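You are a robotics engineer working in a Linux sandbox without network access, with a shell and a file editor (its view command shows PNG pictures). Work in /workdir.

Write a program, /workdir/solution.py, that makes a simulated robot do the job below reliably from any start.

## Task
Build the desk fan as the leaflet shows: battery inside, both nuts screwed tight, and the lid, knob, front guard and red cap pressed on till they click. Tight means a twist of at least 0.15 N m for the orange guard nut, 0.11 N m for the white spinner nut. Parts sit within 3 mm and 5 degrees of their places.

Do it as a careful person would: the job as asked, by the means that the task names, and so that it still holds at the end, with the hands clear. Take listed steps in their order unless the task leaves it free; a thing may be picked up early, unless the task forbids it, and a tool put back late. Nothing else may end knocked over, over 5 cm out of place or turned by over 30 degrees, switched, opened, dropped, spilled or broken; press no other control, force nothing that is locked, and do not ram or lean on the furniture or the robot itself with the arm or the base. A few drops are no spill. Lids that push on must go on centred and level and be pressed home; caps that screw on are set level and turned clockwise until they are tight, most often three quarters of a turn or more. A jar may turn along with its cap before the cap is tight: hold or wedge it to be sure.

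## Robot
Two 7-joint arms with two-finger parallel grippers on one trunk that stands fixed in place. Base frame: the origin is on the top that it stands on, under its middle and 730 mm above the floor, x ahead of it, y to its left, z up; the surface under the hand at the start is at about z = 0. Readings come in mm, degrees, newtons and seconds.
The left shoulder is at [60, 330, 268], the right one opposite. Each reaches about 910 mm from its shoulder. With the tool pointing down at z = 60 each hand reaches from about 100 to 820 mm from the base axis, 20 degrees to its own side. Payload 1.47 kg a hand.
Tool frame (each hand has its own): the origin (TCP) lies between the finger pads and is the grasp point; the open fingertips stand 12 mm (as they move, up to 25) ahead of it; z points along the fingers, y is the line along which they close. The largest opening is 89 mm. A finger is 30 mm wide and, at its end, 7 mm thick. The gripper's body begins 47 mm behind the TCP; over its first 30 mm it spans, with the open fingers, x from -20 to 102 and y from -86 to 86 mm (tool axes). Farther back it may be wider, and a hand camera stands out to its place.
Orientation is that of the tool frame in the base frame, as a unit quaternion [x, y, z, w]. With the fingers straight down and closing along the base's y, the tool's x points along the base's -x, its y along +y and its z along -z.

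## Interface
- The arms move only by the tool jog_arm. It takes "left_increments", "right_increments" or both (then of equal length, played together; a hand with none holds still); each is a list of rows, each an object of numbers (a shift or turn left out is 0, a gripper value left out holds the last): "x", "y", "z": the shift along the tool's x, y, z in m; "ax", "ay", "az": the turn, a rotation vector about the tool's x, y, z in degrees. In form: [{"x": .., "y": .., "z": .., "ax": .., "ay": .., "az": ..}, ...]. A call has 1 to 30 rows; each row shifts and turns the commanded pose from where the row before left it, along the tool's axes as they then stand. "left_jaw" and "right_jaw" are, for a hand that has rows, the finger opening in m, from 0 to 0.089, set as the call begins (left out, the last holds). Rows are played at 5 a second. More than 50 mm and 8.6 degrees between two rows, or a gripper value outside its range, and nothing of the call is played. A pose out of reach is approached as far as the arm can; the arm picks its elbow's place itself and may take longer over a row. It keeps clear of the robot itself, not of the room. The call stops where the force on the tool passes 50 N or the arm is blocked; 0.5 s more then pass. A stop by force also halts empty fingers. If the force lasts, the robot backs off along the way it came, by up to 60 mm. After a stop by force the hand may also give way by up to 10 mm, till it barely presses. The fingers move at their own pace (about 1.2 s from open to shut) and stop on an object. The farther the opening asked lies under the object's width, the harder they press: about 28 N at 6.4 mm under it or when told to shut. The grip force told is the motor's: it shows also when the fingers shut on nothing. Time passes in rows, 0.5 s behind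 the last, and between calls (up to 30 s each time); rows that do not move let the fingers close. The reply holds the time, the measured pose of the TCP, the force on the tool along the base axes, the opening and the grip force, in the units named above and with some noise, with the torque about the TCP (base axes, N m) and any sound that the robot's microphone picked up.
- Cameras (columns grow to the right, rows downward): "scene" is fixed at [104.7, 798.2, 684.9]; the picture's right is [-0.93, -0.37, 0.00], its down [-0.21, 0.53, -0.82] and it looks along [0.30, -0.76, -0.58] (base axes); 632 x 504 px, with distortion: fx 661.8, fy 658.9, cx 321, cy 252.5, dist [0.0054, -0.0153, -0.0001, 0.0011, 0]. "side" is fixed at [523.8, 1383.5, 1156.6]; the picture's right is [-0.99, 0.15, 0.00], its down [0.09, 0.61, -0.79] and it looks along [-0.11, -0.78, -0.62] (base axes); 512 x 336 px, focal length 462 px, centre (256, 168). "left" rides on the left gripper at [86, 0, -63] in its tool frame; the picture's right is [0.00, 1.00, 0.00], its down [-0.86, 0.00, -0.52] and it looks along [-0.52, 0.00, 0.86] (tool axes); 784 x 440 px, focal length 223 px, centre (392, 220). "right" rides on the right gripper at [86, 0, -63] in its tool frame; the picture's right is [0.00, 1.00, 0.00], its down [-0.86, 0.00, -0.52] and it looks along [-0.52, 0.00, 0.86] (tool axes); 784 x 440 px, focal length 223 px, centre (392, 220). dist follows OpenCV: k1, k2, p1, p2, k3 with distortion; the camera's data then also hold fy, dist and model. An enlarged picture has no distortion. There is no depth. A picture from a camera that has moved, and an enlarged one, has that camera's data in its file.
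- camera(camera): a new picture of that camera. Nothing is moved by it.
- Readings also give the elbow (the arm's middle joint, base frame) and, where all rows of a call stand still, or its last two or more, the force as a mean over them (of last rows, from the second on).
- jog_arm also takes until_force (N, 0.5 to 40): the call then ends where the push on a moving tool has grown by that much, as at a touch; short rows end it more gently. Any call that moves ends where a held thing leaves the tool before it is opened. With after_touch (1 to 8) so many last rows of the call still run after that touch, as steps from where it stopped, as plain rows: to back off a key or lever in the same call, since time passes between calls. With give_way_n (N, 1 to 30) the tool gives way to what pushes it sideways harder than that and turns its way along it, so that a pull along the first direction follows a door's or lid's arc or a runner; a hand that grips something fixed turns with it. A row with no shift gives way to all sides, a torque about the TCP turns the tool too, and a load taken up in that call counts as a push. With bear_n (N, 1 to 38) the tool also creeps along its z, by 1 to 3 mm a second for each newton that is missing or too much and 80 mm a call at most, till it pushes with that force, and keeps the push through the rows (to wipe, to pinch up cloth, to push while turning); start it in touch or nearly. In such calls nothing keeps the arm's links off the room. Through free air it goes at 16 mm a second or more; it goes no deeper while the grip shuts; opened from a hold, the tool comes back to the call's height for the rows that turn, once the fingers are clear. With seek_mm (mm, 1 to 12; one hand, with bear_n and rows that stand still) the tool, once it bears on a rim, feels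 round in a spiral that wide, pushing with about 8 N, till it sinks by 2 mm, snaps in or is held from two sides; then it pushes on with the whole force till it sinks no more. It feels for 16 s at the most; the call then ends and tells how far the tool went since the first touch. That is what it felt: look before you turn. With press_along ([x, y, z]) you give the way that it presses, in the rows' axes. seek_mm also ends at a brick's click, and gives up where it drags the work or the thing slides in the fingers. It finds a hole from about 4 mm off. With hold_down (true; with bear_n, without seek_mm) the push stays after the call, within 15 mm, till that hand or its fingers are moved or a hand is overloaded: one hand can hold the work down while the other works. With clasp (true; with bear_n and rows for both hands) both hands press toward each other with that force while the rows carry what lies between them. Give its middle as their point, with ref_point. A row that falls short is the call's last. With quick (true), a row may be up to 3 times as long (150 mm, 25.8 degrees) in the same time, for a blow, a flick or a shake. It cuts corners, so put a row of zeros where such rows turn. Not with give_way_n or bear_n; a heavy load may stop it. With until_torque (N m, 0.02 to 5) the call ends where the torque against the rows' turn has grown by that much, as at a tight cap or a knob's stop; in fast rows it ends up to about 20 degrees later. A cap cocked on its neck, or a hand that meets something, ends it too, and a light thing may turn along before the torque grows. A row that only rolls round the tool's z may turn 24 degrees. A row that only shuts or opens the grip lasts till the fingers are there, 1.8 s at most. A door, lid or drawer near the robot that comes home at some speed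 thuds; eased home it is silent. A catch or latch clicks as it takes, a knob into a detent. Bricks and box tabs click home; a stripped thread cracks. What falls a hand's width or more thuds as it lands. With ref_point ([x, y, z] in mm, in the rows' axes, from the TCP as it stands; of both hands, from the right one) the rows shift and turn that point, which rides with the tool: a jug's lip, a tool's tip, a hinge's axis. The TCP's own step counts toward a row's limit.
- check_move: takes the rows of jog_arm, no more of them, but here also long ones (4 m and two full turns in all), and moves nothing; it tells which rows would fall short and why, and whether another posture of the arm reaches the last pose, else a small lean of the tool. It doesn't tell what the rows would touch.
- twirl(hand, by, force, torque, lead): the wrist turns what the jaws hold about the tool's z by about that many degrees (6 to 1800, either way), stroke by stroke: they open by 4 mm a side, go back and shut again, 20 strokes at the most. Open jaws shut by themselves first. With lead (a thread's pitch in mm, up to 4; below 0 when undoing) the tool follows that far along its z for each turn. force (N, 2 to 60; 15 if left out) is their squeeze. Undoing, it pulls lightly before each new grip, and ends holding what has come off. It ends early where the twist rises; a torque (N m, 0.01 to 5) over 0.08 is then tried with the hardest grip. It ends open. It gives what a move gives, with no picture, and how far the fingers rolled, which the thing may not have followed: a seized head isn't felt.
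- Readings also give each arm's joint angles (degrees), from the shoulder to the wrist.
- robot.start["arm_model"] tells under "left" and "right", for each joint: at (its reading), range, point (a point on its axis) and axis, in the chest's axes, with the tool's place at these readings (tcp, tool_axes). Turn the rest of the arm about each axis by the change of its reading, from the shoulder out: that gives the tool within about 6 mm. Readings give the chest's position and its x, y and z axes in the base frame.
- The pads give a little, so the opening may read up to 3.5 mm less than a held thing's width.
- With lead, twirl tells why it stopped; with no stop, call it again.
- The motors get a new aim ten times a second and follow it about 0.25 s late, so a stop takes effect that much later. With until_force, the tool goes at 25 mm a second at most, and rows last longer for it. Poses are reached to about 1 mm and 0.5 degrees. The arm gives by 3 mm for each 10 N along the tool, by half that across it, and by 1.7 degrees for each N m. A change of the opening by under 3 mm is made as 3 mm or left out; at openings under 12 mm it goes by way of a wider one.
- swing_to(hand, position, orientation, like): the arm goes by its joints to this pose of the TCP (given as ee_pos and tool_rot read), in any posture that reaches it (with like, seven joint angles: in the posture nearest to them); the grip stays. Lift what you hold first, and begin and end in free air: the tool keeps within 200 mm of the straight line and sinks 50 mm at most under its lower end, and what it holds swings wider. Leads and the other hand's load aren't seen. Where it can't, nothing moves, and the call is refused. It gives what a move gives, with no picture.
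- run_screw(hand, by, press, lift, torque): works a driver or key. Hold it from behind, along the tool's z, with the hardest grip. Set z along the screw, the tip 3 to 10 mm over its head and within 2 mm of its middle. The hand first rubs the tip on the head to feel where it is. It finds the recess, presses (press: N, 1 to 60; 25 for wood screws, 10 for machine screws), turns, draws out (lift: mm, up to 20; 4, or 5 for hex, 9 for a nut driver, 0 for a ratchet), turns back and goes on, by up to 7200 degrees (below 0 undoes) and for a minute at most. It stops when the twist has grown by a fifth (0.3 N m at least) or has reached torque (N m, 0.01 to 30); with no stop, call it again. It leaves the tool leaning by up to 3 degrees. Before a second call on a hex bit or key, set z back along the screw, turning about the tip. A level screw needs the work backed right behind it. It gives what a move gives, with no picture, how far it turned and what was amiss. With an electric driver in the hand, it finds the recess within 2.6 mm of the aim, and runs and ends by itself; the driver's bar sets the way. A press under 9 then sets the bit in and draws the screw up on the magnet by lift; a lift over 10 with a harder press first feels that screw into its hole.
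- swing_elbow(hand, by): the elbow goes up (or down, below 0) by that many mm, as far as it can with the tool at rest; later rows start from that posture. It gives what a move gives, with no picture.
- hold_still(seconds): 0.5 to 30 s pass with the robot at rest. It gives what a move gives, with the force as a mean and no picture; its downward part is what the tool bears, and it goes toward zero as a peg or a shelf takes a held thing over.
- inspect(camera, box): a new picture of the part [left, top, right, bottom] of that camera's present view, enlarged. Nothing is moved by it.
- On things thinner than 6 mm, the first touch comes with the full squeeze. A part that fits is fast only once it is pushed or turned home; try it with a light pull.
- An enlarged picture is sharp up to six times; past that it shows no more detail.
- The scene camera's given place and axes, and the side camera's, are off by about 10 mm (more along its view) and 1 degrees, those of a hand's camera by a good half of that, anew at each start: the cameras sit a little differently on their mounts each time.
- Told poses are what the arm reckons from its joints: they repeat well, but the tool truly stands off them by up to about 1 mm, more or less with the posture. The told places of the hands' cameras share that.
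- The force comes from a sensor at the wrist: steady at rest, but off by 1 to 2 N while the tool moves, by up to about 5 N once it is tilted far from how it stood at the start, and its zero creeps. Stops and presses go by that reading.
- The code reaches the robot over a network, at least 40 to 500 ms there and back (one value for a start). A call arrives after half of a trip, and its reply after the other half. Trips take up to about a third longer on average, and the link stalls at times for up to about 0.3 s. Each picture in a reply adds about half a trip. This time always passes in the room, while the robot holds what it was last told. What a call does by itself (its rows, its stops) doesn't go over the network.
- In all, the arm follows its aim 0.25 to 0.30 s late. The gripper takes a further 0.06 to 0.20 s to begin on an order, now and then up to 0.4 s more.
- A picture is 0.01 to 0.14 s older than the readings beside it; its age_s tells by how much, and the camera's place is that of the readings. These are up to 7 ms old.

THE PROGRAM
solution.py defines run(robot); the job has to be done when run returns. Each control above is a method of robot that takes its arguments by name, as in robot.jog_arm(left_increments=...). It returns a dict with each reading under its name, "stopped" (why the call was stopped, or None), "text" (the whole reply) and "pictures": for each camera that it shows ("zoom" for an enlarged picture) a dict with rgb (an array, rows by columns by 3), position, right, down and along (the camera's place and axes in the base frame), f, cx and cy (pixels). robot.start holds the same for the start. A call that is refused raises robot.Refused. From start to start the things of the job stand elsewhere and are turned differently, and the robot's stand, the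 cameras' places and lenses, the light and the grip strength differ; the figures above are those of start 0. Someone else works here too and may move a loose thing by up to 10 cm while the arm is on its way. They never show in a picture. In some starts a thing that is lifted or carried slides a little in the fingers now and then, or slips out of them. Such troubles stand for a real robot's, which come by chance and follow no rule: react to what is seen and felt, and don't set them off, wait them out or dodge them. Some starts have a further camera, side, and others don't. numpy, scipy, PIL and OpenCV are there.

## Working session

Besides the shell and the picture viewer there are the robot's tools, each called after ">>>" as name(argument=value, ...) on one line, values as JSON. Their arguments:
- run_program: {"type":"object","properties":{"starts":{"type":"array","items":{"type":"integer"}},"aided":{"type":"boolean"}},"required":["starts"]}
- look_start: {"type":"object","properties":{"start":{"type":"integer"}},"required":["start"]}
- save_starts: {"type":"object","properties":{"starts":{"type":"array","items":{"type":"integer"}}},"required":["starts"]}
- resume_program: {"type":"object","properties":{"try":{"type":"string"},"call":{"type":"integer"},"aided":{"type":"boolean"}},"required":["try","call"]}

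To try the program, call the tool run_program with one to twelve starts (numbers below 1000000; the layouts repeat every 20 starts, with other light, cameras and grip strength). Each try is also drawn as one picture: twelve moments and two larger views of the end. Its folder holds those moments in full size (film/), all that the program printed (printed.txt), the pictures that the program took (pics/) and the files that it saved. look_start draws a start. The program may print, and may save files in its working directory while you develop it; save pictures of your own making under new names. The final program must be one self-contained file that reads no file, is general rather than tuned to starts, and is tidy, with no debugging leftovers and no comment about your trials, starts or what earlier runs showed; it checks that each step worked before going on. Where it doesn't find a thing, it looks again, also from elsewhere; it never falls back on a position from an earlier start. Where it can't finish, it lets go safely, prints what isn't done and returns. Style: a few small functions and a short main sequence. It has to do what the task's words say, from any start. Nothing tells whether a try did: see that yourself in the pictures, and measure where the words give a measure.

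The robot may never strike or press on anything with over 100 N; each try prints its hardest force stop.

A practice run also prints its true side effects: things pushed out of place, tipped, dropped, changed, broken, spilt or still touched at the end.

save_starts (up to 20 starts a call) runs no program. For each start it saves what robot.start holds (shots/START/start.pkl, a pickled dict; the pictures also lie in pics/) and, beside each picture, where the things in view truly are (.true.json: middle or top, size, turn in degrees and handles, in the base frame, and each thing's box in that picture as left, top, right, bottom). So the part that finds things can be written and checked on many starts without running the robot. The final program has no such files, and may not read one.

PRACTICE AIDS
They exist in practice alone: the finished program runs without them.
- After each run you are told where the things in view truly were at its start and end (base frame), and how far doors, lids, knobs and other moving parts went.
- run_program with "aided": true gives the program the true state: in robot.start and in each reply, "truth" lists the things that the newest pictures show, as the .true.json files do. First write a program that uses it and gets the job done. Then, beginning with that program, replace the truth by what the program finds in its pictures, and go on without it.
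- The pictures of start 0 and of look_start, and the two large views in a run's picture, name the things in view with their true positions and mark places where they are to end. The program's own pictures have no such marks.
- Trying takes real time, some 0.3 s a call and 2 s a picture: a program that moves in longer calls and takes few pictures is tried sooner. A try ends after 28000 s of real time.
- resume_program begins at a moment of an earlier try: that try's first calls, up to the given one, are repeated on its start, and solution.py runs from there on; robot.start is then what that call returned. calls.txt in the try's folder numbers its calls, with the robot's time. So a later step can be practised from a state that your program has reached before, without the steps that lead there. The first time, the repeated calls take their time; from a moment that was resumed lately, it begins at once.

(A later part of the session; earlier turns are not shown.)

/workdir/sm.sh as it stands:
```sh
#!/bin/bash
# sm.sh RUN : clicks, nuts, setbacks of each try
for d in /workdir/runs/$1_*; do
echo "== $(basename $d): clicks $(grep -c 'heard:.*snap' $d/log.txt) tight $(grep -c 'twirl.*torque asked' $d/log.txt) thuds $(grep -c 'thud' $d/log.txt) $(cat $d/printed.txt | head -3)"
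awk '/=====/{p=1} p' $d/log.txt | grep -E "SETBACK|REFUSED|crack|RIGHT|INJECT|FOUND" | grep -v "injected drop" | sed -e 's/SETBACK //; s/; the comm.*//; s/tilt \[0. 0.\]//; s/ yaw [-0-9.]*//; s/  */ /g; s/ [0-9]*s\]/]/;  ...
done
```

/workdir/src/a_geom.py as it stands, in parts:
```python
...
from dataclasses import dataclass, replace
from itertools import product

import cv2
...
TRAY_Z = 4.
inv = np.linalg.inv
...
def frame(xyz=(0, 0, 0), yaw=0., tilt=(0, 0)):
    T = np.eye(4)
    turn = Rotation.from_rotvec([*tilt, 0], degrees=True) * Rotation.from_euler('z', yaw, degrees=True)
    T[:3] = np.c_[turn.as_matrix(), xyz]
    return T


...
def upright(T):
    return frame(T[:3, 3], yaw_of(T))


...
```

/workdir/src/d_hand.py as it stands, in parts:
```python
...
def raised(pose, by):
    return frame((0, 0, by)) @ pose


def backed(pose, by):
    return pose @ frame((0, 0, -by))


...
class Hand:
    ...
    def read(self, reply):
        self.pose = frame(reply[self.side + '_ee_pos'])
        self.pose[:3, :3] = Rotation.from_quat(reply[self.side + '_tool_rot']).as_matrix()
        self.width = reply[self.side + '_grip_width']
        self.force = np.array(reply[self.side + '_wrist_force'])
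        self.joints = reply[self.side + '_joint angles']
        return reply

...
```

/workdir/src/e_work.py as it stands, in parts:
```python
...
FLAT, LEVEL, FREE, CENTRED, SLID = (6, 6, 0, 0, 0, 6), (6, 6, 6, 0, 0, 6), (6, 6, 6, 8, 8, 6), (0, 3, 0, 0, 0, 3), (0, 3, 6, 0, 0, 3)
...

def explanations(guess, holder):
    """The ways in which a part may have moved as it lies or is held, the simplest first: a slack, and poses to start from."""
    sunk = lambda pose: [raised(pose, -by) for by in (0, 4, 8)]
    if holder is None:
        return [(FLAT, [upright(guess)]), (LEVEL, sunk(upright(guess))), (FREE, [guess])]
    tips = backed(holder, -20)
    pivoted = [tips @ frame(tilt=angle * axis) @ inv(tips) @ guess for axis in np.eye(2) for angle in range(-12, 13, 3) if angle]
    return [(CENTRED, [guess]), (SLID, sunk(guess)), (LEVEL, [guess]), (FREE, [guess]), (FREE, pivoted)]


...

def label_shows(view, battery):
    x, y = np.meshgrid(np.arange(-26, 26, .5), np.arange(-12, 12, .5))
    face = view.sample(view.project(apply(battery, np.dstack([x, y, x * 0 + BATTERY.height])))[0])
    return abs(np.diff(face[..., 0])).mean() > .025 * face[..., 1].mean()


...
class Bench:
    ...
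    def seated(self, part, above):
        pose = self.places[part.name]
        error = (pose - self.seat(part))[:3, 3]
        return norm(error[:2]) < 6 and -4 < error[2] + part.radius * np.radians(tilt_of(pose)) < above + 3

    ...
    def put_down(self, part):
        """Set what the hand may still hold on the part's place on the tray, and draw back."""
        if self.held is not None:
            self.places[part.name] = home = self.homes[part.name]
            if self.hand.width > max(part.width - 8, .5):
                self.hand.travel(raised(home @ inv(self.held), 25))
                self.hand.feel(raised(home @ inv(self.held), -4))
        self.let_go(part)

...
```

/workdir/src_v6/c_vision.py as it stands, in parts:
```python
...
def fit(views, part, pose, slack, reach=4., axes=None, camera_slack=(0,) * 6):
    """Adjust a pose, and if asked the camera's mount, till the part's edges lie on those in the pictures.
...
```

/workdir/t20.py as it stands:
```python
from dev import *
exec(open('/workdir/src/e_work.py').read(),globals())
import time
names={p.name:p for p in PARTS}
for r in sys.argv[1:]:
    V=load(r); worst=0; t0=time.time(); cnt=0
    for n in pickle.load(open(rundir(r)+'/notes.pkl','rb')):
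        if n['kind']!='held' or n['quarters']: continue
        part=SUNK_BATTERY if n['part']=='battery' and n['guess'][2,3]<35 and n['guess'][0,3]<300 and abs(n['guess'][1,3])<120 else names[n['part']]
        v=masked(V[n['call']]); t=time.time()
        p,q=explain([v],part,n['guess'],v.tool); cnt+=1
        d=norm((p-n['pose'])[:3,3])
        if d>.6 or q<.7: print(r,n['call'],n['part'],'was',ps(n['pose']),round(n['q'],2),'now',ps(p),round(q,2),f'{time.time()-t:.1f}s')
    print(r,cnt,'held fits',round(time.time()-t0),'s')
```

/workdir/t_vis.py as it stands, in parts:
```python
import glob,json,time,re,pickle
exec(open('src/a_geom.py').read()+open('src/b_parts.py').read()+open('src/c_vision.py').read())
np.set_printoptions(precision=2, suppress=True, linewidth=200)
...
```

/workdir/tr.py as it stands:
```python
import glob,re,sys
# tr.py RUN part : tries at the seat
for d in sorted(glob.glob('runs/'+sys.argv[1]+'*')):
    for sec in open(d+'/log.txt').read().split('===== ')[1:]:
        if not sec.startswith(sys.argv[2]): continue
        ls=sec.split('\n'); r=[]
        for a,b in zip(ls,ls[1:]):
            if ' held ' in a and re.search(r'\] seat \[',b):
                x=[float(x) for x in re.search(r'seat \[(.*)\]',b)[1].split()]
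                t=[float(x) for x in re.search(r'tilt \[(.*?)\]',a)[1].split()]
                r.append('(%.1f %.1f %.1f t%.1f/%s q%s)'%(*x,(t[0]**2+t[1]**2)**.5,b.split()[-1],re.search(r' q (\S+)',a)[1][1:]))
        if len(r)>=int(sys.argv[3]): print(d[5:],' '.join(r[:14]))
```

```bash
cd /workdir && python3 - <<'PY'
w = 'src/e_work.py'
s = open(w).read()
a, b = s.index('def explanations('), s.index('def label_shows')
s = s[:a] + '''def explanations(guess, holder, far):
    """The ways in which a part may have moved as it lies or is held, the simplest first: a slack, and poses to start from."""
    sunk = lambda pose: [raised(pose, -by) for by in (0, 4, 8)]
    if holder is None:
        return [(FLAT, [upright(guess)]), (LEVEL, sunk(upright(guess))), (FREE, [guess])]
    tips, angles = backed(holder, -20), range(-12, 13, 3) if far else []
    pivoted = [tips @ frame(tilt=angle * axis) @ inv(tips) @ guess for axis in np.eye(2) for angle in angles if angle]
    return [(CENTRED, [guess]), (SLID, sunk(guess)), (LEVEL, [guess]), (FREE, [guess, *pivoted])]


def explain(views, part, guess, holder=None):
    """The simplest pose near a guess that explains the pictures, and how well they can be explained at all."""
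    fits = []
    for far in (False, True):
        fits += [(rank, *fit(views, part, start, slack, 10 if far else 4, holder)[:2])
                 for rank, (slack, starts) in enumerate(explanations(guess, holder, far)) for start in starts]
        fits = [found for found in fits if found[1][2, 3] > TRAY_Z - 9]
        best = max((found[2] for found in fits), default=0)
        if best > .85:
            break
    return min(fits, key=lambda found: (found[2] < best - .15, found[0], -found[2]), default=(0, guess))[1], best


''' + s[b:]
open(w, 'w').write(s)
s = open('src/a_geom.py').read(); open('src/a_geom.py', 'w').write(s.replace('from itertools import product\n', ''))
PY
(python3 t20.py 033_start44 033_start47 > o1.txt 2>&1 &) ; python3 t20.py 033_start54 > o2.txt 2>&1; sleep 10; cat o1.txt o2.txt | cut -c1-220; ./rl.sh 033_start44 78 165 150 | grep -v -E "posture|u6|jaw" | cut -c1-140 | head -60
```

```text
033_start44 260 rear guard was [351.55   0.51 200.08] yaw -30.3 tilt [-0.17 -0.29] 0.38 now [353.73   1.03 201.12] yaw -30.3 tilt [ 3.96 -4.83] 0.98 2.8s
033_start44 16 held fits 7 s
033_start47 104 battery was [221.27  24.19  23.99] yaw -90.4 tilt [-0.36  0.11] 1.0 now [221.08  20.9   26.88] yaw -90.6 tilt [-0.36  0.08] 1.0 0.3s
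033_start47 310 rear guard was [352.5    1.02 111.13] yaw -29.0 tilt [-0.03  0.  ] 0.57 now [351.26   0.37 110.96] yaw -28.9 tilt [ 1.56 -1.68] 0.87 3.1s
033_start47 55 held fits 34 s
033_start54 219 battery was [220.71  26.42  22.79] yaw -89.7 tilt [-0.18  0.02] 1.0 now [221.63  21.41  26.01] yaw -89.6 tilt [-0.18  0.02] 0.97 0.3s
033_start54 515 rear guard was [352.5   -1.24 111.61] yaw -29.1 tilt [-0.1  -0.29] 0.55 now [351.26  -1.98 111.37] yaw -28.8 tilt [ 2.07 -1.7 ] 0.87 3.2s
033_start54 82 held fits 67 s
[ 78 151s] l {u4.5} -> [425.1, 95.1, 61.4] y174.1 t15.1 j [6, 146, 55] el [136, 297, 554] w 70.0 23.9 F [0.0, -0.7, -0.9] 
[ 79 151s] held battery [429.94 96.61 33.63] yaw 84.3 tilt [-0.01 0. ] q 1.00 moved [0.05 2.22 0.66]
[ 80 153s] l -> [383.8, 98.7, 217.5] y174.2 t15.1 j [-24, 145, 31] el [-16, 332, 556] w 60.8 0.1 F [0.1, -0.9, -0.3] row 5: the held thing l
[ 80 153s] setback row 5: the held thing left the tool; the commanded pose is now the measured one
[ 80 153s] SETBACK row 5: the held thing left the tool; the commanded pose is now the measured one
[ 81 154s] swing l {hand: left, by: 250} -> [383.9, 98.6, 217.7] y174.2 t15.1 j [-24, 145, 31] el [-16, 332, 556] w 60.8 0.0 F [0.2, -0.7, -
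[ 82 155s] l -> [370.1, 99.9, 268.1] y174.2 t15.2 j [-29, 140, 29] el [-42, 343, 547] w 60.8 0.0 F [0.2, -0.7, 0.0] 
[ 83 157s] l -> [359.4, 128.5, 262.4] y174.2 t15.2 j [-35, 145, 26] el [-64, 354, 537] w 60.8 0.0 F [0.0, -0.7, 0.2] 
[ 84 159s] l -> [414.4, 122.9, 56.9] y173.6 t15.1 j [3, 151, 52] el [123, 304, 558] w 60.8 0.1 F [0.0, -0.9, 0.0] 
[ 85 161s] l {u4.5} -> [414.7, 122.3, 46.7] y173.6 t15.0 j [6, 150, 56] el [135, 304, 555] w 61.2 0.7 F [-0.7, -0.3, 2.3] row 6: TOUCH 
[ 87 165s] l -> [408.0, 123.5, 71.0] y173.6 t15.1 j [-1, 153, 46] el [101, 304, 562] w 60.8 0.0 F [0.0, -0.6, 0.0] 
[ 89 166s] fit battery [416.87 127.54 4. ] yaw 94.7  q 0.14 moved [-2.9 3.17 0. ]
[ 89 166s] fit battery 1 [412.48 123.33 4. ] yaw 125.7  q 0.57 moved [-0.21 -0.17 0. ]
[ 90 172s] l -> [356.4, 128.5, 263.9] y173.6 t15.1 j [-36, 145, 25] el [-69, 352, 536] w 50.8 0.0 F [0.0, -0.8, 0.0] 
[ 91 178s] l -> [282.6, -2.7, 287.7] y0.3 t0.5 j [-15, 122, -123] el [46, 350, 565] w 50.8 0.1 F [0.0, -0.8, -0.3] 
[ 93 178s] fit battery [418.9 100.28 4. ] yaw 125.7  q 1.00 moved [0.91 0.21 0. ]
[ 93 178s] fit battery [418.89 100.28 4. ] yaw 125.7  q 1.00 moved [0.47 0.23 0. ]
[ 93 178s] FOUND battery 0 [418.89 100.28 4. ] yaw 125.7 
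[ 93 178s] seat [198.45 80.17 -9.5 ] 0.0
[ 93 178s] grasp [418.89 100.28 40.17] yaw 125.7  room -1.5
[ 93 178s] seat [198.45 80.17 -9.5 ] 0.0
[ 93 178s] grasp [415.01 97.48 32.22] yaw -144.3 tilt [ 8.76 -12.18] room 11.2
[ 96 190s] fit battery [418.34 99.59 4. ] yaw 125.8  q 1.00 moved [-0.55 -0.68 0. ]
[ 98 196s] l {u4.5} -> [415.2, 96.3, 31.9] y-144.3 t14.6 j [14, 139, 108] el [170, 287, 541] w 84.0 0.1 F [-0.3, -0.9, 0.7] 
[ 99 196s] fit battery [418.37 99.55 4. ] yaw 125.7  q 0.97 moved [ 0.03 -0.05 0. ]
[101 202s] l {u4.5} -> [408.8, 92.6, 61.3] y-144.3 t14.6 j [8, 140, 103] el [142, 291, 552] w 70.0 23.4 F [0.1, -0.7, -0.6] 
[102 202s] held battery [410.93 96.9 33.03] yaw 125.8 tilt [-0.03 -0.02] q 1.00 moved [-1.32 1.83 0.01]
[103 205s] l -> [365.7, 60.8, 263.0] y-144.3 t14.6 j [-17, 128, 83] el [10, 314, 561] w 70.0 23.4 F [-0.1, -0.8, -0.8] 
[104 206s] l -> [355.0, 94.0, 262.3] y-144.2 t14.6 j [-24, 134, 78] el [-21, 326, 554] w 70.0 23.4 F [0.0, -0.9, -0.6] 
[105 209s] l -> [399.9, 126.8, 57.5] y-144.3 t15.0 j [4, 146, 100] el [124, 299, 557] w 70.0 23.6 F [-0.1, -1.0, -0.5] 
[106 211s] l {u4.5} -> [399.6, 126.8, 32.0] y-144.3 t15.0 j [9, 146, 107] el [150, 297, 550] w 70.0 23.7 F [-0.3, -0.6, 0.8] row 11: TOUCH 
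[108 216s] l -> [394.1, 123.6, 56.3] y-144.3 t15.0 j [4, 147, 101] el [122, 298, 557] w 78.4 0.1 F [0.0, -0.9, 0.3] 
[109 217s] grasp [401.39 130.59 40.17] yaw 125.7  room 18.7
[110 219s] l -> [349.9, 90.0, 262.9] y-144.3 t15.0 j [-24, 134, 79] el [-24, 325, 554] w 84.4 0.0 F [-0.1, -0.7, 0.2] 
[113 226s] fit battery [403.46 129.81 4. ] yaw 125.8  q 1.00 moved [ 2.07 -0.78 0. ]
[119 238s] l {u4.5} -> [403.2, 129.6, 40.4] y125.9 t0.3 j [8, 144, -23] el [139, 286, 552] w 51.1 0.1 F [0.0, -0.8, 0.0] 
[120 238s] fit battery [403.5 129.65 4. ] yaw 125.8  q 1.00 moved [ 0.04 -0.15 0. ]
[122 244s] l {u4.5} -> [403.1, 129.8, 70.0] y125.9 t0.5 j [3, 144, -23] el [117, 297, 558] w 36.9 22.3 F [-0.1, -0.7, -0.9] 
[123 244s] held battery [403.71 129.74 31.96] yaw 125.9 tilt [-0. -0.] q 1.00 moved [ 0.37 0.27 -2.03]
[124 247s] l -> [402.6, 129.4, 270.7] y125.7 t0.3 j [-16, 126, -24] el [34, 340, 564] w 36.9 23.0 F [0.0, -0.8, -1.0] 
[125 249s] l -> [220.1, 20.4, 269.6] y89.8 t0.6 j [-26, 134, -33] el [-8, 380, 553] w 36.9 22.1 F [0.1, -0.7, -1.0] 
[126 249s] held battery [220.65 20. 231.56] yaw 90.0 tilt [0.01 0.12] q 1.00 moved [ 0.17 -0. 0. ]
[127 249s] sight base [282.28 -2.01 4. ] yaw -0.0  q 0.76 moved [ 0.29 -0.08 0. ]
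[128 253s] l -> [219.7, 20.6, 88.6] y89.8 t0.6 j [-9, 153, -30] el [49, 317, 565] w 36.9 22.2 F [0.2, -0.7, -1.0] 
[129 253s] held battery [220.12 20.16 50.56] yaw 89.9 tilt [-0.04 0.31] q 1.00 moved [-0. 0. -0.]
[130 254s] setback row 5: the held thing left the tool; the commanded pose is now the measured one
[130 254s] SETBACK row 5: the held thing left the tool; the commanded pose is now the measured one
[131 255s] swing l {hand: left, by: 250} -> [220.1, 19.9, 80.0] y89.8 t1.2 j [-8, 153, -29] el [54, 311, 565] w 28.4 0.1 F [0.0, -0.7, -0.1]
[133 260s] l -> [219.7, 19.6, 105.1] y89.8 t1.1 j [-12, 152, -30] el [39, 327, 565] w 41.2 0.1 F [0.2, -0.6, -0.2] 
[135 261s] fit battery [403.5 129.65 4. ] yaw 125.8  q 0.00 moved [-0. 0. 0.]
[135 261s] fit battery 2 [403.5 129.65 4. ] yaw 125.8  q 0.00 moved [0. 0. 0.]
[136 264s] l -> [216.0, 18.8, 270.4] y89.8 t1.1 j [-27, 134, -33] el [-11, 381, 553] w 51.1 0.0 F [0.3, -0.8, -0.1] 
[137 268s] l -> [282.4, -1.7, 288.7] y-0.1 t0.1 j [-15, 123, -124] el [44, 351, 565] w 51.1 0.1 F [0.2, -0.7, -0.1] 
[139 268s] fit battery [220.79 21.02 9.12] yaw 90.4  q 1.00 moved [-1.49 -0.97 5.12]
[141 271s] l -> [282.6, 57.9, 288.8] y-0.1 t0.1 j [-25, 131, -128] el [17, 392, 556] w 51.1 0.1 F [0.3, -0.7, 0.0] 
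[143 273s] l -> [282.5, -2.1, 288.9] y-0.1 t0.1 j [-15, 123, -124] el [44, 351, 565] w 51.1 0.0 F [0.2, -0.7, -0.3] 
[143 273s] confirm battery [220.8 21.01 9.12] yaw 90.4  q 1.00 moved [ 0.01 -0.01 0. ]
[143 273s] FOUND battery 0 [220.8 21.01 9.12] yaw 90.4 
[144 273s] fit blade [244.71 168.33 4. ] yaw -1.0  q 0.95 moved [ 0.06 -0.13 0. ]
[144 273s] FOUND blade 0 [244.71 168.33 4. ] yaw -1.0 
```

```bash
cd /workdir && python3 - <<'PY'
def sub(path, old, new):
    s = open(path).read()
    assert s.count(old) == 1, (old, s.count(old))
    open(path, 'w').write(s.replace(old, new))
w = 'src/e_work.py'
sub(w, "if self.hand.width > max(part.width - 8, .5):", "if self.hand.width > .5 and self.hand.squeeze > 3:")
sub(w, "and -4 < error[2]", "and -6 < error[2]")
sub('src/d_hand.py', "        self.width = reply[self.side + '_grip_width']\n", "        self.width, self.squeeze = reply[self.side + '_grip_width'], reply[self.side + '_grip_force']\n")
PY
./build.sh e_work.py
```

```text
1050 ../solution.py
```

>>> run_program(starts=[44,49,56,57,58,59,60,61,62,63,64,65])

```text
start 44: the program ran to its end; ended at 1172 s after 455 calls; force stops 0; side effects: none; picture: runs/035_start44/film.png
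truly, at the start (base frame, mm): desk fan base middle [282.0, -2.0, 85.0], turned -90.0 degrees; green battery pack middle [438.0, 94.0, 14.0], turned 84.0 degrees; white rear guard middle [367.0, 280.0, 24.0], turned -90.0 degrees; blue fan blade middle [239.0, 158.0, 15.0], turned -120.0 degrees; grey battery lid middle [223.0, -154.0, 14.0], turned -90.0 degrees; yellow speed knob middle [213.0, -242.0, 13.0], turned -90.0 degrees; orange guard nut middle [323.0, -137.0, 11.0], turned -90.0 degrees; white spinner nut middle [398.0, -137.0, 15.0], turned -90.0 degrees; blue rimmed front guard middle [365.0, -284.0, 33.0], turned -90.0 degrees; red centre cap middle [213.0, -312.0, 13.0], turned -90.0 degrees; black parts tray middle [313.0, -2.0, 4.0], turned -90.0 degrees; fan leaflet middle [576.0, 365.0, 133.0], turned -90.0 degrees
truly, at the end (base frame, mm): desk fan base middle [283.0, -1.0, 85.0], turned -90.0 degrees; green battery pack middle [222.0, 22.0, 23.0], turned 90.0 degrees; white rear guard middle [351.0, -1.0, 129.0], turned -121.0 degrees; blue fan blade middle [363.0, 0.0, 143.0], turned 9.0 degrees; grey battery lid middle [222.0, 21.0, 43.0], turned -90.0 degrees; yellow speed knob middle [222.0, -53.0, 47.0], turned -46.0 degrees; orange guard nut middle [351.0, -1.0, 119.0], turned 31.0 degrees; white spinner nut middle [351.0, -1.0, 164.0], turned -29.0 degrees; blue rimmed front guard middle [351.0, -1.0, 171.0], turned -61.0 degrees; red centre cap middle [351.0, -1.0, 201.0], turned -60.0 degrees; fan leaflet middle [576.0, 365.0, 133.0], turned -90.0 degrees

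start 49: the program ran to its end; ended at 1247 s after 440 calls; force stops 0; side effects: none; picture: runs/035_start49/film.png
truly, at the start (base frame, mm): desk fan base middle [284.0, 0.0, 85.0], turned -90.0 degrees; green battery pack middle [389.0, 135.0, 14.0], turned 0.0 degrees; white rear guard middle [368.0, 282.0, 24.0], turned -90.0 degrees; blue fan blade middle [240.0, 161.0, 15.0], turned -120.0 degrees; grey battery lid middle [224.0, -152.0, 14.0], turned -90.0 degrees; yellow speed knob middle [214.0, -240.0, 13.0], turned -90.0 degrees; orange guard nut middle [324.0, -135.0, 11.0], turned -90.0 degrees; white spinner nut middle [399.0, -135.0, 15.0], turned -90.0 degrees; blue rimmed front guard middle [366.0, -282.0, 33.0], turned -90.0 degrees; red centre cap middle [214.0, -310.0, 13.0], turned -90.0 degrees; black parts tray middle [314.0, 0.0, 4.0], turned -90.0 degrees; fan leaflet middle [583.0, 340.0, 133.0], turned -90.0 degrees
truly, at the end (base frame, mm): desk fan base middle [285.0, 2.0, 85.0], turned -90.0 degrees; green battery pack middle [224.0, 23.0, 23.0], turned -90.0 degrees; white rear guard middle [353.0, 1.0, 129.0], turned -107.0 degrees; blue fan blade middle [361.0, 7.0, 143.0], turned 38.0 degrees; grey battery lid middle [224.0, 24.0, 43.0], turned -90.0 degrees; yellow speed knob middle [223.0, -50.0, 47.0], turned -46.0 degrees; orange guard nut middle [353.0, 1.0, 119.0], turned 29.0 degrees; white spinner nut middle [353.0, 1.0, 164.0], turned 15.0 degrees; blue rimmed front guard middle [353.0, 1.0, 171.0], turned -60.0 degrees; red centre cap middle [353.0, 1.0, 201.0], turned -45.0 degrees; fan leaflet middle [583.0, 340.0, 133.0], turned -90.0 degrees

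start 56: the program ran to its end; ended at 1116 s after 444 calls; force stops 0; side effects: none; picture: runs/035_start56/film.png
truly, at the start (base frame, mm): desk fan base middle [284.0, 0.0, 85.0], turned -90.0 degrees; green battery pack middle [389.0, 135.0, 14.0], turned 0.0 degrees; white rear guard middle [368.0, 282.0, 24.0], turned -90.0 degrees; blue fan blade middle [240.0, 161.0, 15.0], turned -120.0 degrees; grey battery lid middle [224.0, -152.0, 14.0], turned -90.0 degrees; yellow speed knob middle [214.0, -240.0, 13.0], turned -90.0 degrees; orange guard nut middle [324.0, -135.0, 11.0], turned -90.0 degrees; white spinner nut middle [399.0, -135.0, 15.0], turned -90.0 degrees; blue rimmed front guard middle [366.0, -282.0, 33.0], turned -90.0 degrees; red centre cap middle [214.0, -310.0, 13.0], turned -90.0 degrees; fan leaflet middle [581.0, 310.0, 133.0], turned -90.0 degrees; black parts tray middle [314.0, 0.0, 4.0], turned -90.0 degrees
truly, at the end (base frame, mm): desk fan base middle [285.0, 0.0, 85.0], turned -91.0 degrees; green battery pack middle [224.0, 23.0, 23.0], turned -91.0 degrees; white rear guard middle [352.0, -2.0, 129.0], turned -101.0 degrees; blue fan blade middle [356.0, 9.0, 143.0], turned 75.0 degrees; grey battery lid middle [224.0, 22.0, 43.0], turned -91.0 degrees; yellow speed knob middle [223.0, -52.0, 47.0], turned -46.0 degrees; orange guard nut middle [352.0, -1.0, 119.0], turned 27.0 degrees; white spinner nut middle [352.0, -1.0, 164.0], turned 60.0 degrees; blue rimmed front guard middle [352.0, -2.0, 171.0], turned -60.0 degrees; red centre cap middle [352.0, -2.0, 201.0], turned -49.0 degrees; fan leaflet middle [581.0, 310.0, 133.0], turned -90.0 degrees

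start 57: the program ran to its end; ended at 1090 s after 416 calls; force stops 0; side effects: none; picture: runs/035_start57/film.png
truly, at the start (base frame, mm): desk fan base middle [284.0, 0.0, 85.0], turned -90.0 degrees; green battery pack middle [389.0, 135.0, 14.0], turned 0.0 degrees; white rear guard middle [368.0, 282.0, 24.0], turned -90.0 degrees; blue fan blade middle [240.0, 161.0, 15.0], turned -120.0 degrees; grey battery lid middle [224.0, -152.0, 14.0], turned -90.0 degrees; yellow speed knob middle [214.0, -240.0, 13.0], turned -90.0 degrees; orange guard nut middle [324.0, -135.0, 11.0], turned -90.0 degrees; white spinner nut middle [399.0, -135.0, 15.0], turned -90.0 degrees; blue rimmed front guard middle [366.0, -282.0, 33.0], turned -90.0 degrees; red centre cap middle [214.0, -310.0, 13.0], turned -90.0 degrees; black parts tray middle [314.0, 0.0, 4.0], turned -90.0 degrees; fan leaflet middle [581.0, 310.0, 133.0], turned -90.0 degrees; mailer leaflet middle [563.0, -80.0, 783.0], turned -90.0 degrees
truly, at the end (base frame, mm): desk fan base middle [285.0, 1.0, 85.0], turned -90.0 degrees; green battery pack middle [223.0, 24.0, 23.0], turned -90.0 degrees; white rear guard middle [352.0, 1.0, 129.0], turned -122.0 degrees; blue fan blade middle [344.0, 8.0, 143.0], turned 145.0 degrees; grey battery lid middle [223.0, 23.0, 43.0], turned -90.0 degrees; yellow speed knob middle [223.0, -51.0, 47.0], turned -45.0 degrees; orange guard nut middle [352.0, 1.0, 119.0], turned 26.0 degrees; white spinner nut middle [352.0, 1.0, 164.0], turned 13.0 degrees; blue rimmed front guard middle [352.0, 1.0, 171.0], turned -61.0 degrees; red centre cap middle [352.0, 1.0, 201.0], turned -59.0 degrees; fan leaflet middle [581.0, 310.0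, 133.0], turned -90.0 degrees

start 58: the program ran to its end; ended at 1318 s after 487 calls; force stops 0; side effects: none; picture: runs/035_start58/film.png
truly, at the start (base frame, mm): desk fan base middle [284.0, 0.0, 85.0], turned -90.0 degrees; green battery pack middle [389.0, 135.0, 14.0], turned 0.0 degrees; white rear guard middle [368.0, 282.0, 24.0], turned -90.0 degrees; blue fan blade middle [240.0, 161.0, 15.0], turned -120.0 degrees; grey battery lid middle [224.0, -152.0, 14.0], turned -90.0 degrees; yellow speed knob middle [214.0, -240.0, 13.0], turned -90.0 degrees; orange guard nut middle [324.0, -135.0, 11.0], turned -90.0 degrees; white spinner nut middle [399.0, -135.0, 15.0], turned -90.0 degrees; blue rimmed front guard middle [366.0, -282.0, 33.0], turned -90.0 degrees; red centre cap middle [214.0, -310.0, 13.0], turned -90.0 degrees; black parts tray middle [314.0, 0.0, 4.0], turned -90.0 degrees; fan leaflet middle [581.0, 310.0, 133.0], turned -90.0 degrees
truly, at the end (base frame, mm): desk fan base middle [285.0, 1.0, 85.0], turned -90.0 degrees; green battery pack middle [224.0, 24.0, 23.0], turned -90.0 degrees; white rear guard middle [353.0, 1.0, 129.0], turned -178.0 degrees; blue fan blade middle [346.0, 10.0, 143.0], turned 134.0 degrees; grey battery lid middle [224.0, 23.0, 43.0], turned -90.0 degrees; yellow speed knob middle [223.0, -51.0, 47.0], turned -46.0 degrees; orange guard nut middle [352.0, 1.0, 119.0], turned 35.0 degrees; white spinner nut middle [352.0, 1.0, 164.0], turned 57.0 degrees; blue rimmed front guard middle [353.0, 1.0, 171.0], turned -60.0 degrees; red centre cap middle [353.0, 1.0, 201.0], turned -60.0 degrees; fan leaflet middle [581.0, 310.0, 133.0], turned -90.0 degrees

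start 59: the program ran to its end; ended at 1222 s after 500 calls; force stops 0; side effects: none; picture: runs/035_start59/film.png
truly, at the start (base frame, mm): desk fan base middle [284.0, 0.0, 85.0], turned -90.0 degrees; green battery pack middle [389.0, 135.0, 14.0], turned 0.0 degrees; white rear guard middle [368.0, 282.0, 24.0], turned -90.0 degrees; blue fan blade middle [240.0, 161.0, 15.0], turned -120.0 degrees; grey battery lid middle [224.0, -152.0, 14.0], turned -90.0 degrees; yellow speed knob middle [214.0, -240.0, 13.0], turned -90.0 degrees; orange guard nut middle [324.0, -135.0, 11.0], turned -90.0 degrees; white spinner nut middle [399.0, -135.0, 15.0], turned -90.0 degrees; blue rimmed front guard middle [366.0, -282.0, 33.0], turned -90.0 degrees; red centre cap middle [214.0, -310.0, 13.0], turned -90.0 degrees; black parts tray middle [314.0, 0.0, 4.0], turned -90.0 degrees; fan leaflet middle [581.0, 310.0, 133.0], turned -90.0 degrees
truly, at the end (base frame, mm): desk fan base middle [284.0, 0.0, 85.0], turned -91.0 degrees; green battery pack middle [223.0, 23.0, 23.0], turned -90.0 degrees; white rear guard middle [352.0, -1.0, 129.0], turned -124.0 degrees; blue fan blade middle [343.0, 6.0, 143.0], turned 149.0 degrees; grey battery lid middle [223.0, 23.0, 43.0], turned -90.0 degrees; yellow speed knob middle [222.0, -51.0, 47.0], turned -46.0 degrees; orange guard nut middle [352.0, 0.0, 119.0], turned 26.0 degrees; white spinner nut middle [352.0, 0.0, 164.0], turned 14.0 degrees; blue rimmed front guard middle [352.0, -1.0, 171.0], turned -60.0 degrees; red centre cap middle [352.0, -1.0, 201.0], turned 6.0 degrees; fan leaflet middle [581.0, 310.0, 133.0], turned -90.0 degrees

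start 60: the program ran to its end; ended at 1180 s after 450 calls; force stops 0; side effects: none; picture: runs/035_start60/film.png
truly, at the start (base frame, mm): desk fan base middle [334.0, -50.0, 85.0], turned -90.0 degrees; green battery pack middle [439.0, 85.0, 14.0], turned 0.0 degrees; white rear guard middle [418.0, 232.0, 24.0], turned -90.0 degrees; blue fan blade middle [290.0, 111.0, 15.0], turned -120.0 degrees; grey battery lid middle [274.0, -202.0, 14.0], turned -90.0 degrees; yellow speed knob middle [264.0, -290.0, 13.0], turned -90.0 degrees; orange guard nut middle [374.0, -185.0, 11.0], turned -90.0 degrees; white spinner nut middle [449.0, -185.0, 15.0], turned -90.0 degrees; blue rimmed front guard middle [416.0, -332.0, 33.0], turned -90.0 degrees; red centre cap middle [264.0, -360.0, 13.0], turned -90.0 degrees; black parts tray middle [364.0, -50.0, 4.0], turned -90.0 degrees; fan leaflet middle [632.0, 278.0, 133.0], turned -89.0 degrees
truly, at the end (base frame, mm): desk fan base middle [334.0, -49.0, 85.0], turned -90.0 degrees; green battery pack middle [273.0, -28.0, 23.0], turned -90.0 degrees; white rear guard middle [402.0, -50.0, 129.0], turned -118.0 degrees; blue fan blade middle [392.0, -45.0, 143.0], turned 155.0 degrees; grey battery lid middle [273.0, -27.0, 43.0], turned -90.0 degrees; yellow speed knob middle [272.0, -101.0, 47.0], turned -55.0 degrees; orange guard nut middle [402.0, -50.0, 119.0], turned -16.0 degrees; white spinner nut middle [402.0, -50.0, 164.0], turned -32.0 degrees; blue rimmed front guard middle [402.0, -50.0, 171.0], turned -41.0 degrees; red centre cap middle [402.0, -50.0, 201.0], turned 109.0 degrees; fan leaflet middle [632.0, 278.0, 133.0], turned -89.0 degrees

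start 61: the program ran to its end; ended at 1264 s after 466 calls; force stops 0; side effects: none; picture: runs/035_start61/film.png
truly, at the start (base frame, mm): desk fan base middle [331.0, -102.0, 85.0], turned -90.0 degrees; green battery pack middle [437.0, 33.0, 14.0], turned 0.0 degrees; white rear guard middle [415.0, 180.0, 24.0], turned -90.0 degrees; blue fan blade middle [287.0, 58.0, 15.0], turned -120.0 degrees; grey battery lid middle [272.0, -254.0, 14.0], turned -90.0 degrees; yellow speed knob middle [262.0, -342.0, 13.0], turned -90.0 degrees; orange guard nut middle [372.0, -237.0, 11.0], turned -90.0 degrees; white spinner nut middle [447.0, -237.0, 15.0], turned -90.0 degrees; blue rimmed front guard middle [414.0, -384.0, 33.0], turned -90.0 degrees; red centre cap middle [262.0, -412.0, 13.0], turned -90.0 degrees; black parts tray middle [362.0, -102.0, 4.0], turned -90.0 degrees; fan leaflet middle [628.0, 214.0, 133.0], turned -89.0 degrees; mailer leaflet middle [613.0, -180.0, 783.0], turned -90.0 degrees
truly, at the end (base frame, mm): desk fan base middle [332.0, -102.0, 85.0], turned -90.0 degrees; green battery pack middle [271.0, -81.0, 23.0], turned -89.0 degrees; white rear guard middle [399.0, -102.0, 129.0], turned -122.0 degrees; blue fan blade middle [410.0, -99.0, 143.0], turned 20.0 degrees; grey battery lid middle [271.0, -80.0, 43.0], turned -90.0 degrees; yellow speed knob middle [271.0, -154.0, 47.0], turned 1.0 degrees; orange guard nut middle [400.0, -102.0, 119.0], turned 53.0 degrees; white spinner nut middle [400.0, -102.0, 164.0], turned -30.0 degrees; blue rimmed front guard middle [399.0, -102.0, 171.0], turned -44.0 degrees; red centre cap middle [399.0, -102.0, 201.0], turned -61.0 degrees; fan leaflet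 middle [628.0, 214.0, 133.0], turned -89.0 degrees; black parts tray middle [363.0, -102.0, 4.0], turned -90.0 degrees

start 62: the program ran to its end; ended at 1161 s after 440 calls; force stops 0; side effects: none; picture: runs/035_start62/film.png
truly, at the start (base frame, mm): desk fan base middle [332.0, -52.0, 85.0], turned -90.0 degrees; green battery pack middle [437.0, 84.0, 14.0], turned 0.0 degrees; white rear guard middle [416.0, 231.0, 24.0], turned -90.0 degrees; blue fan blade middle [288.0, 109.0, 15.0], turned -120.0 degrees; grey battery lid middle [273.0, -204.0, 14.0], turned -90.0 degrees; yellow speed knob middle [263.0, -292.0, 13.0], turned -90.0 degrees; orange guard nut middle [373.0, -186.0, 11.0], turned -90.0 degrees; white spinner nut middle [448.0, -186.0, 15.0], turned -90.0 degrees; blue rimmed front guard middle [415.0, -333.0, 33.0], turned -90.0 degrees; red centre cap middle [263.0, -362.0, 13.0], turned -90.0 degrees; black parts tray middle [362.0, -51.0, 4.0], turned -90.0 degrees; fan leaflet middle [635.0, 275.0, 133.0], turned -89.0 degrees
truly, at the end (base frame, mm): desk fan base middle [333.0, -50.0, 85.0], turned -90.0 degrees; green battery pack middle [272.0, -28.0, 23.0], turned -90.0 degrees; white rear guard middle [401.0, -50.0, 129.0], turned -119.0 degrees; blue fan blade middle [395.0, -40.0, 143.0], turned 128.0 degrees; grey battery lid middle [272.0, -29.0, 43.0], turned -90.0 degrees; yellow speed knob middle [272.0, -103.0, 47.0], turned -60.0 degrees; orange guard nut middle [401.0, -50.0, 119.0], turned 37.0 degrees; white spinner nut middle [401.0, -50.0, 164.0], turned 43.0 degrees; blue rimmed front guard middle [401.0, -50.0, 171.0], turned -45.0 degrees; red centre cap middle [401.0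, -50.0, 201.0], turned -46.0 degrees; fan leaflet middle [635.0, 275.0, 133.0], turned -89.0 degrees

start 63: the program ran to its end; ended at 1078 s after 412 calls; force stops 0; side effects: none; picture: runs/035_start63/film.png
truly, at the start (base frame, mm): desk fan base middle [337.0, -8.0, 85.0], turned -90.0 degrees; green battery pack middle [442.0, 128.0, 14.0], turned 0.0 degrees; white rear guard middle [421.0, 275.0, 24.0], turned -90.0 degrees; blue fan blade middle [293.0, 153.0, 15.0], turned -120.0 degrees; grey battery lid middle [278.0, -160.0, 14.0], turned -90.0 degrees; yellow speed knob middle [268.0, -248.0, 13.0], turned -90.0 degrees; orange guard nut middle [378.0, -143.0, 11.0], turned -90.0 degrees; white spinner nut middle [473.0, -139.0, 15.0], turned -60.0 degrees; blue rimmed front guard middle [420.0, -289.0, 33.0], turned -90.0 degrees; red centre cap middle [269.0, -318.0, 13.0], turned -90.0 degrees; black parts tray middle [368.0, -8.0, 4.0], turned -90.0 degrees; fan leaflet middle [631.0, 310.0, 133.0], turned -90.0 degrees
truly, at the end (base frame, mm): desk fan base middle [338.0, -6.0, 85.0], turned -90.0 degrees; green battery pack middle [276.0, 16.0, 23.0], turned -90.0 degrees; white rear guard middle [405.0, -6.0, 129.0], turned -121.0 degrees; blue fan blade middle [396.0, 0.0, 143.0], turned 149.0 degrees; grey battery lid middle [277.0, 16.0, 43.0], turned -90.0 degrees; yellow speed knob middle [277.0, -58.0, 47.0], turned -90.0 degrees; orange guard nut middle [406.0, -6.0, 119.0], turned 30.0 degrees; white spinner nut middle [406.0, -6.0, 164.0], turned -69.0 degrees; blue rimmed front guard middle [405.0, -6.0, 171.0], turned -60.0 degrees; red centre cap middle [405.0, -6.0, 201.0], turned -45.0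 degrees; fan leaflet middle [631.0, 310.0, 133.0], turned -90.0 degrees

start 64: the program ran to its end; ended at 1267 s after 441 calls; force stops 0; side effects: none; picture: runs/035_start64/film.png
truly, at the start (base frame, mm): desk fan base middle [282.0, -2.0, 85.0], turned -90.0 degrees; green battery pack middle [438.0, 94.0, 14.0], turned 84.0 degrees; white rear guard middle [367.0, 280.0, 24.0], turned -90.0 degrees; blue fan blade middle [239.0, 158.0, 15.0], turned -120.0 degrees; grey battery lid middle [223.0, -154.0, 14.0], turned -90.0 degrees; yellow speed knob middle [213.0, -242.0, 13.0], turned -90.0 degrees; orange guard nut middle [323.0, -137.0, 11.0], turned -90.0 degrees; white spinner nut middle [398.0, -137.0, 15.0], turned -90.0 degrees; blue rimmed front guard middle [365.0, -284.0, 33.0], turned -90.0 degrees; red centre cap middle [213.0, -312.0, 13.0], turned -90.0 degrees; black parts tray middle [313.0, -2.0, 4.0], turned -90.0 degrees; fan leaflet middle [576.0, 365.0, 133.0], turned -90.0 degrees
truly, at the end (base frame, mm): desk fan base middle [283.0, -1.0, 85.0], turned -90.0 degrees; green battery pack middle [222.0, 21.0, 23.0], turned 90.0 degrees; white rear guard middle [350.0, -2.0, 129.0], turned -121.0 degrees; blue fan blade middle [345.0, 8.0, 143.0], turned 127.0 degrees; grey battery lid middle [222.0, 21.0, 43.0], turned -90.0 degrees; yellow speed knob middle [222.0, -53.0, 47.0], turned -44.0 degrees; orange guard nut middle [351.0, -1.0, 119.0], turned 81.0 degrees; white spinner nut middle [351.0, -1.0, 164.0], turned 59.0 degrees; blue rimmed front guard middle [350.0, -2.0, 171.0], turned -60.0 degrees; red centre cap middle [350.0, -2.0, 201.0], turned -60.0 degrees; fan leaflet middle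 [576.0, 365.0, 133.0], turned -90.0 degrees

start 65: the program ran to its end; ended at 1165 s after 415 calls; force stops 0; side effects: none; picture: runs/035_start65/film.png
truly, at the start (base frame, mm): desk fan base middle [285.0, -70.0, 85.0], turned -91.0 degrees; green battery pack middle [392.0, 64.0, 14.0], turned -1.0 degrees; white rear guard middle [373.0, 212.0, 24.0], turned -91.0 degrees; blue fan blade middle [243.0, 92.0, 15.0], turned -121.0 degrees; grey battery lid middle [224.0, -221.0, 14.0], turned -91.0 degrees; yellow speed knob middle [213.0, -309.0, 13.0], turned -91.0 degrees; orange guard nut middle [324.0, -205.0, 11.0], turned -91.0 degrees; white spinner nut middle [399.0, -206.0, 15.0], turned -91.0 degrees; blue rimmed front guard middle [365.0, -352.0, 33.0], turned -91.0 degrees; red centre cap middle [213.0, -379.0, 13.0], turned -91.0 degrees; black parts tray middle [316.0, -70.0, 4.0], turned -91.0 degrees; mailer leaflet middle [563.0, -130.0, 783.0], turned -90.0 degrees; fan leaflet middle [581.0, 260.0, 133.0], turned -90.0 degrees
truly, at the end (base frame, mm): desk fan base middle [287.0, -72.0, 85.0], turned -92.0 degrees; green battery pack middle [227.0, -47.0, 23.0], turned -92.0 degrees; white rear guard middle [356.0, -74.0, 129.0], turned -121.0 degrees; blue fan blade middle [359.0, -64.0, 143.0], turned 76.0 degrees; grey battery lid middle [227.0, -47.0, 43.0], turned -92.0 degrees; yellow speed knob middle [224.0, -121.0, 47.0], turned -3.0 degrees; orange guard nut middle [355.0, -74.0, 119.0], turned -15.0 degrees; white spinner nut middle [355.0, -74.0, 164.0], turned -31.0 degrees; blue rimmed front guard middle [356.0, -74.0, 171.0], turned -46.0 degrees; red centre cap middle [356.0, -74.0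, 201.0], turned -46.0 degrees; fan leaflet middle [581.0, 260.0, 133.0], turned -90.0 degrees
```

```bash
cd /workdir && ./sm.sh 035; python3 tr.py 035 batt 2; ls; wc -l src/*.py
```

```text
== 035_start44: clicks 4 tight 2 thuds 0 
[ 82] stopped in row 10 (left hand): the held thing left the tool
[ 87] FOUND battery 0 [430. 93.7 4. ] 
[ 91] the battery is not where it was expected
[100] FOUND battery 0 [420.4 122.3 4. ] 
[101] FOUND rear guard 0 [366.5 278.5 5.7] 
== 035_start49: clicks 4 tight 2 thuds 0 
== 035_start56: clicks 4 tight 2 thuds 0 
[191] the rear guard is not where it was expected
[200] FOUND rear guard 0 [342.0 296.8 4. ] 
[201] FOUND blade 0 [245.9 169.7 4. ] 
== 035_start57: clicks 4 tight 2 thuds 0 
== 035_start58: clicks 4 tight 2 thuds 1 
[205] the rear guard is not where it was expected
[220] FOUND rear guard 0 [256.6 82.6 37.9] tilt [-18.7 0.1]
[257] FOUND blade 0 [247.0 169.8 4. ] 
== 035_start59: clicks 4 tight 2 thuds 1 
[410] stopped in row 8 (right hand): the held thing left the tool
[416] FOUND red cap 2 [ 243.8 -103.1 4. ] 
[452] RIGHTED red cap 2
[458] FOUND red cap 0 [ 270.6 -514.9 0. ] 
== 035_start60: clicks 4 tight 2 thuds 2 
[374] stopped in row 7 (right hand): the held thing left the tool
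[380] FOUND red cap 2 [ 397.4 -178.8 4. ] 
[397] stopped in row 5 (right hand): the held thing left the tool
[407] FOUND red cap 0 [ 397.5 -570.8 0. ] 
== 035_start61: clicks 4 tight 2 thuds 0 
== 035_start62: clicks 4 tight 2 thuds 0 
[ 83] stopped in row 4 (left hand): the held thing left the tool
[ 88] FOUND battery 0 [425.9 87.2 4. ] 
[ 89] FOUND rear guard 0 [416.4 230.6 5.7] 
[ 90] FOUND blade 0 [294.2 118.8 4. ] 
[124] the fingers met something beside the lid
[133] FOUND lid 0 [ 298.0 -220.8 4. ] 
[134] FOUND knob 0 [ 261.9 -290.8 4. ] 
[135] FOUND guard nut 0 [ 372. -185.8 4. ] 
[136] FOUND front guard 0 [ 413.7 -332.7 4. ] 
== 035_start63: clicks 4 tight 2 thuds 0 
== 035_start64: clicks 4 tight 2 thuds 0 
== 035_start65: clicks 4 tight 2 thuds 0 
035_start57 (0.9 0.2 13.0 t0.3/0.3 q.00) (0.5 0.1 13.1 t0.2/0.2 q.00) (1.5 -0.0 12.9 t0.2/0.2 q.00) (-0.4 1.3 2.3 t0.2/0.2 q.00)
035_start59 (0.5 1.1 24.3 t0.3/0.3 q.00) (1.9 0.8 12.5 t0.1/0.1 q.00) (0.6 0.1 12.6 t0.1/0.1 q.00) (1.6 -0.5 12.4 t0.1/0.1 q.00) (-0.3 1.2 3.6 t0.2/0.2 q.00)
035_start61 (0.8 0.0 24.4 t0.0/0.0 q.00) (2.2 -0.4 24.1 t0.6/0.6 q.00) (-0.8 0.9 12.3 t0.3/0.3 q.00) (-0.1 0.5 12.0 t0.3/0.3 q.00) (1.7 0.5 5.4 t0.1/0.1 q.00) (1.0 0.3 2.6 t0.4/0.4 q.00)
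035_start65 (0.4 0.2 12.3 t0.2/0.2 q.00) (-0.0 -0.3 12.7 t0.5/0.5 q.00) (0.9 -0.1 2.9 t0.2/0.2 q.00)
__pycache__
build.sh
col.py
dev.py
g1.py
g2.py
g3.py
g4.py
geo.py
lg.sh
lib0.py
m.png
mont.py
o1.txt
o2.txt
obs.pkl
pics
pk.py
prm_l0.json
prm_r0.json
refit.py
refit2.py
rep2.py
replay.py
rl.sh
runs
shots
sm.sh
sm2.sh
solution.py
solution_025.py
src
src_draft
src_v2
src_v3
src_v4
src_v5
src_v6
start0
t1.py
t10.py
t11.py
t12.py
t13.py
t14.py
t15.py
t16.py
t17.py
t18.py
t19.py
t2.py
t20.py
t21.py
t3.py
t4.py
t5.py
t6.py
t7.py
t8.py
t9.py
t_vis.py
tr.py
v
   86 src/a_geom.py
   84 src/b_parts.py
  147 src/c_vision.py
  190 src/d_hand.py
   50 src/e_exp.py
   15 src/e_exp2.py
  431 src/e_work.py
   19 src/f_bias.py
   26 src/f_drop.py
   12 src/f_look.py
   15 src/f_right.py
   17 src/f_try.py
  402 src/tmp.py
   31 src/y_inject.py
  112 src/z_debug.py
 1637 total
```

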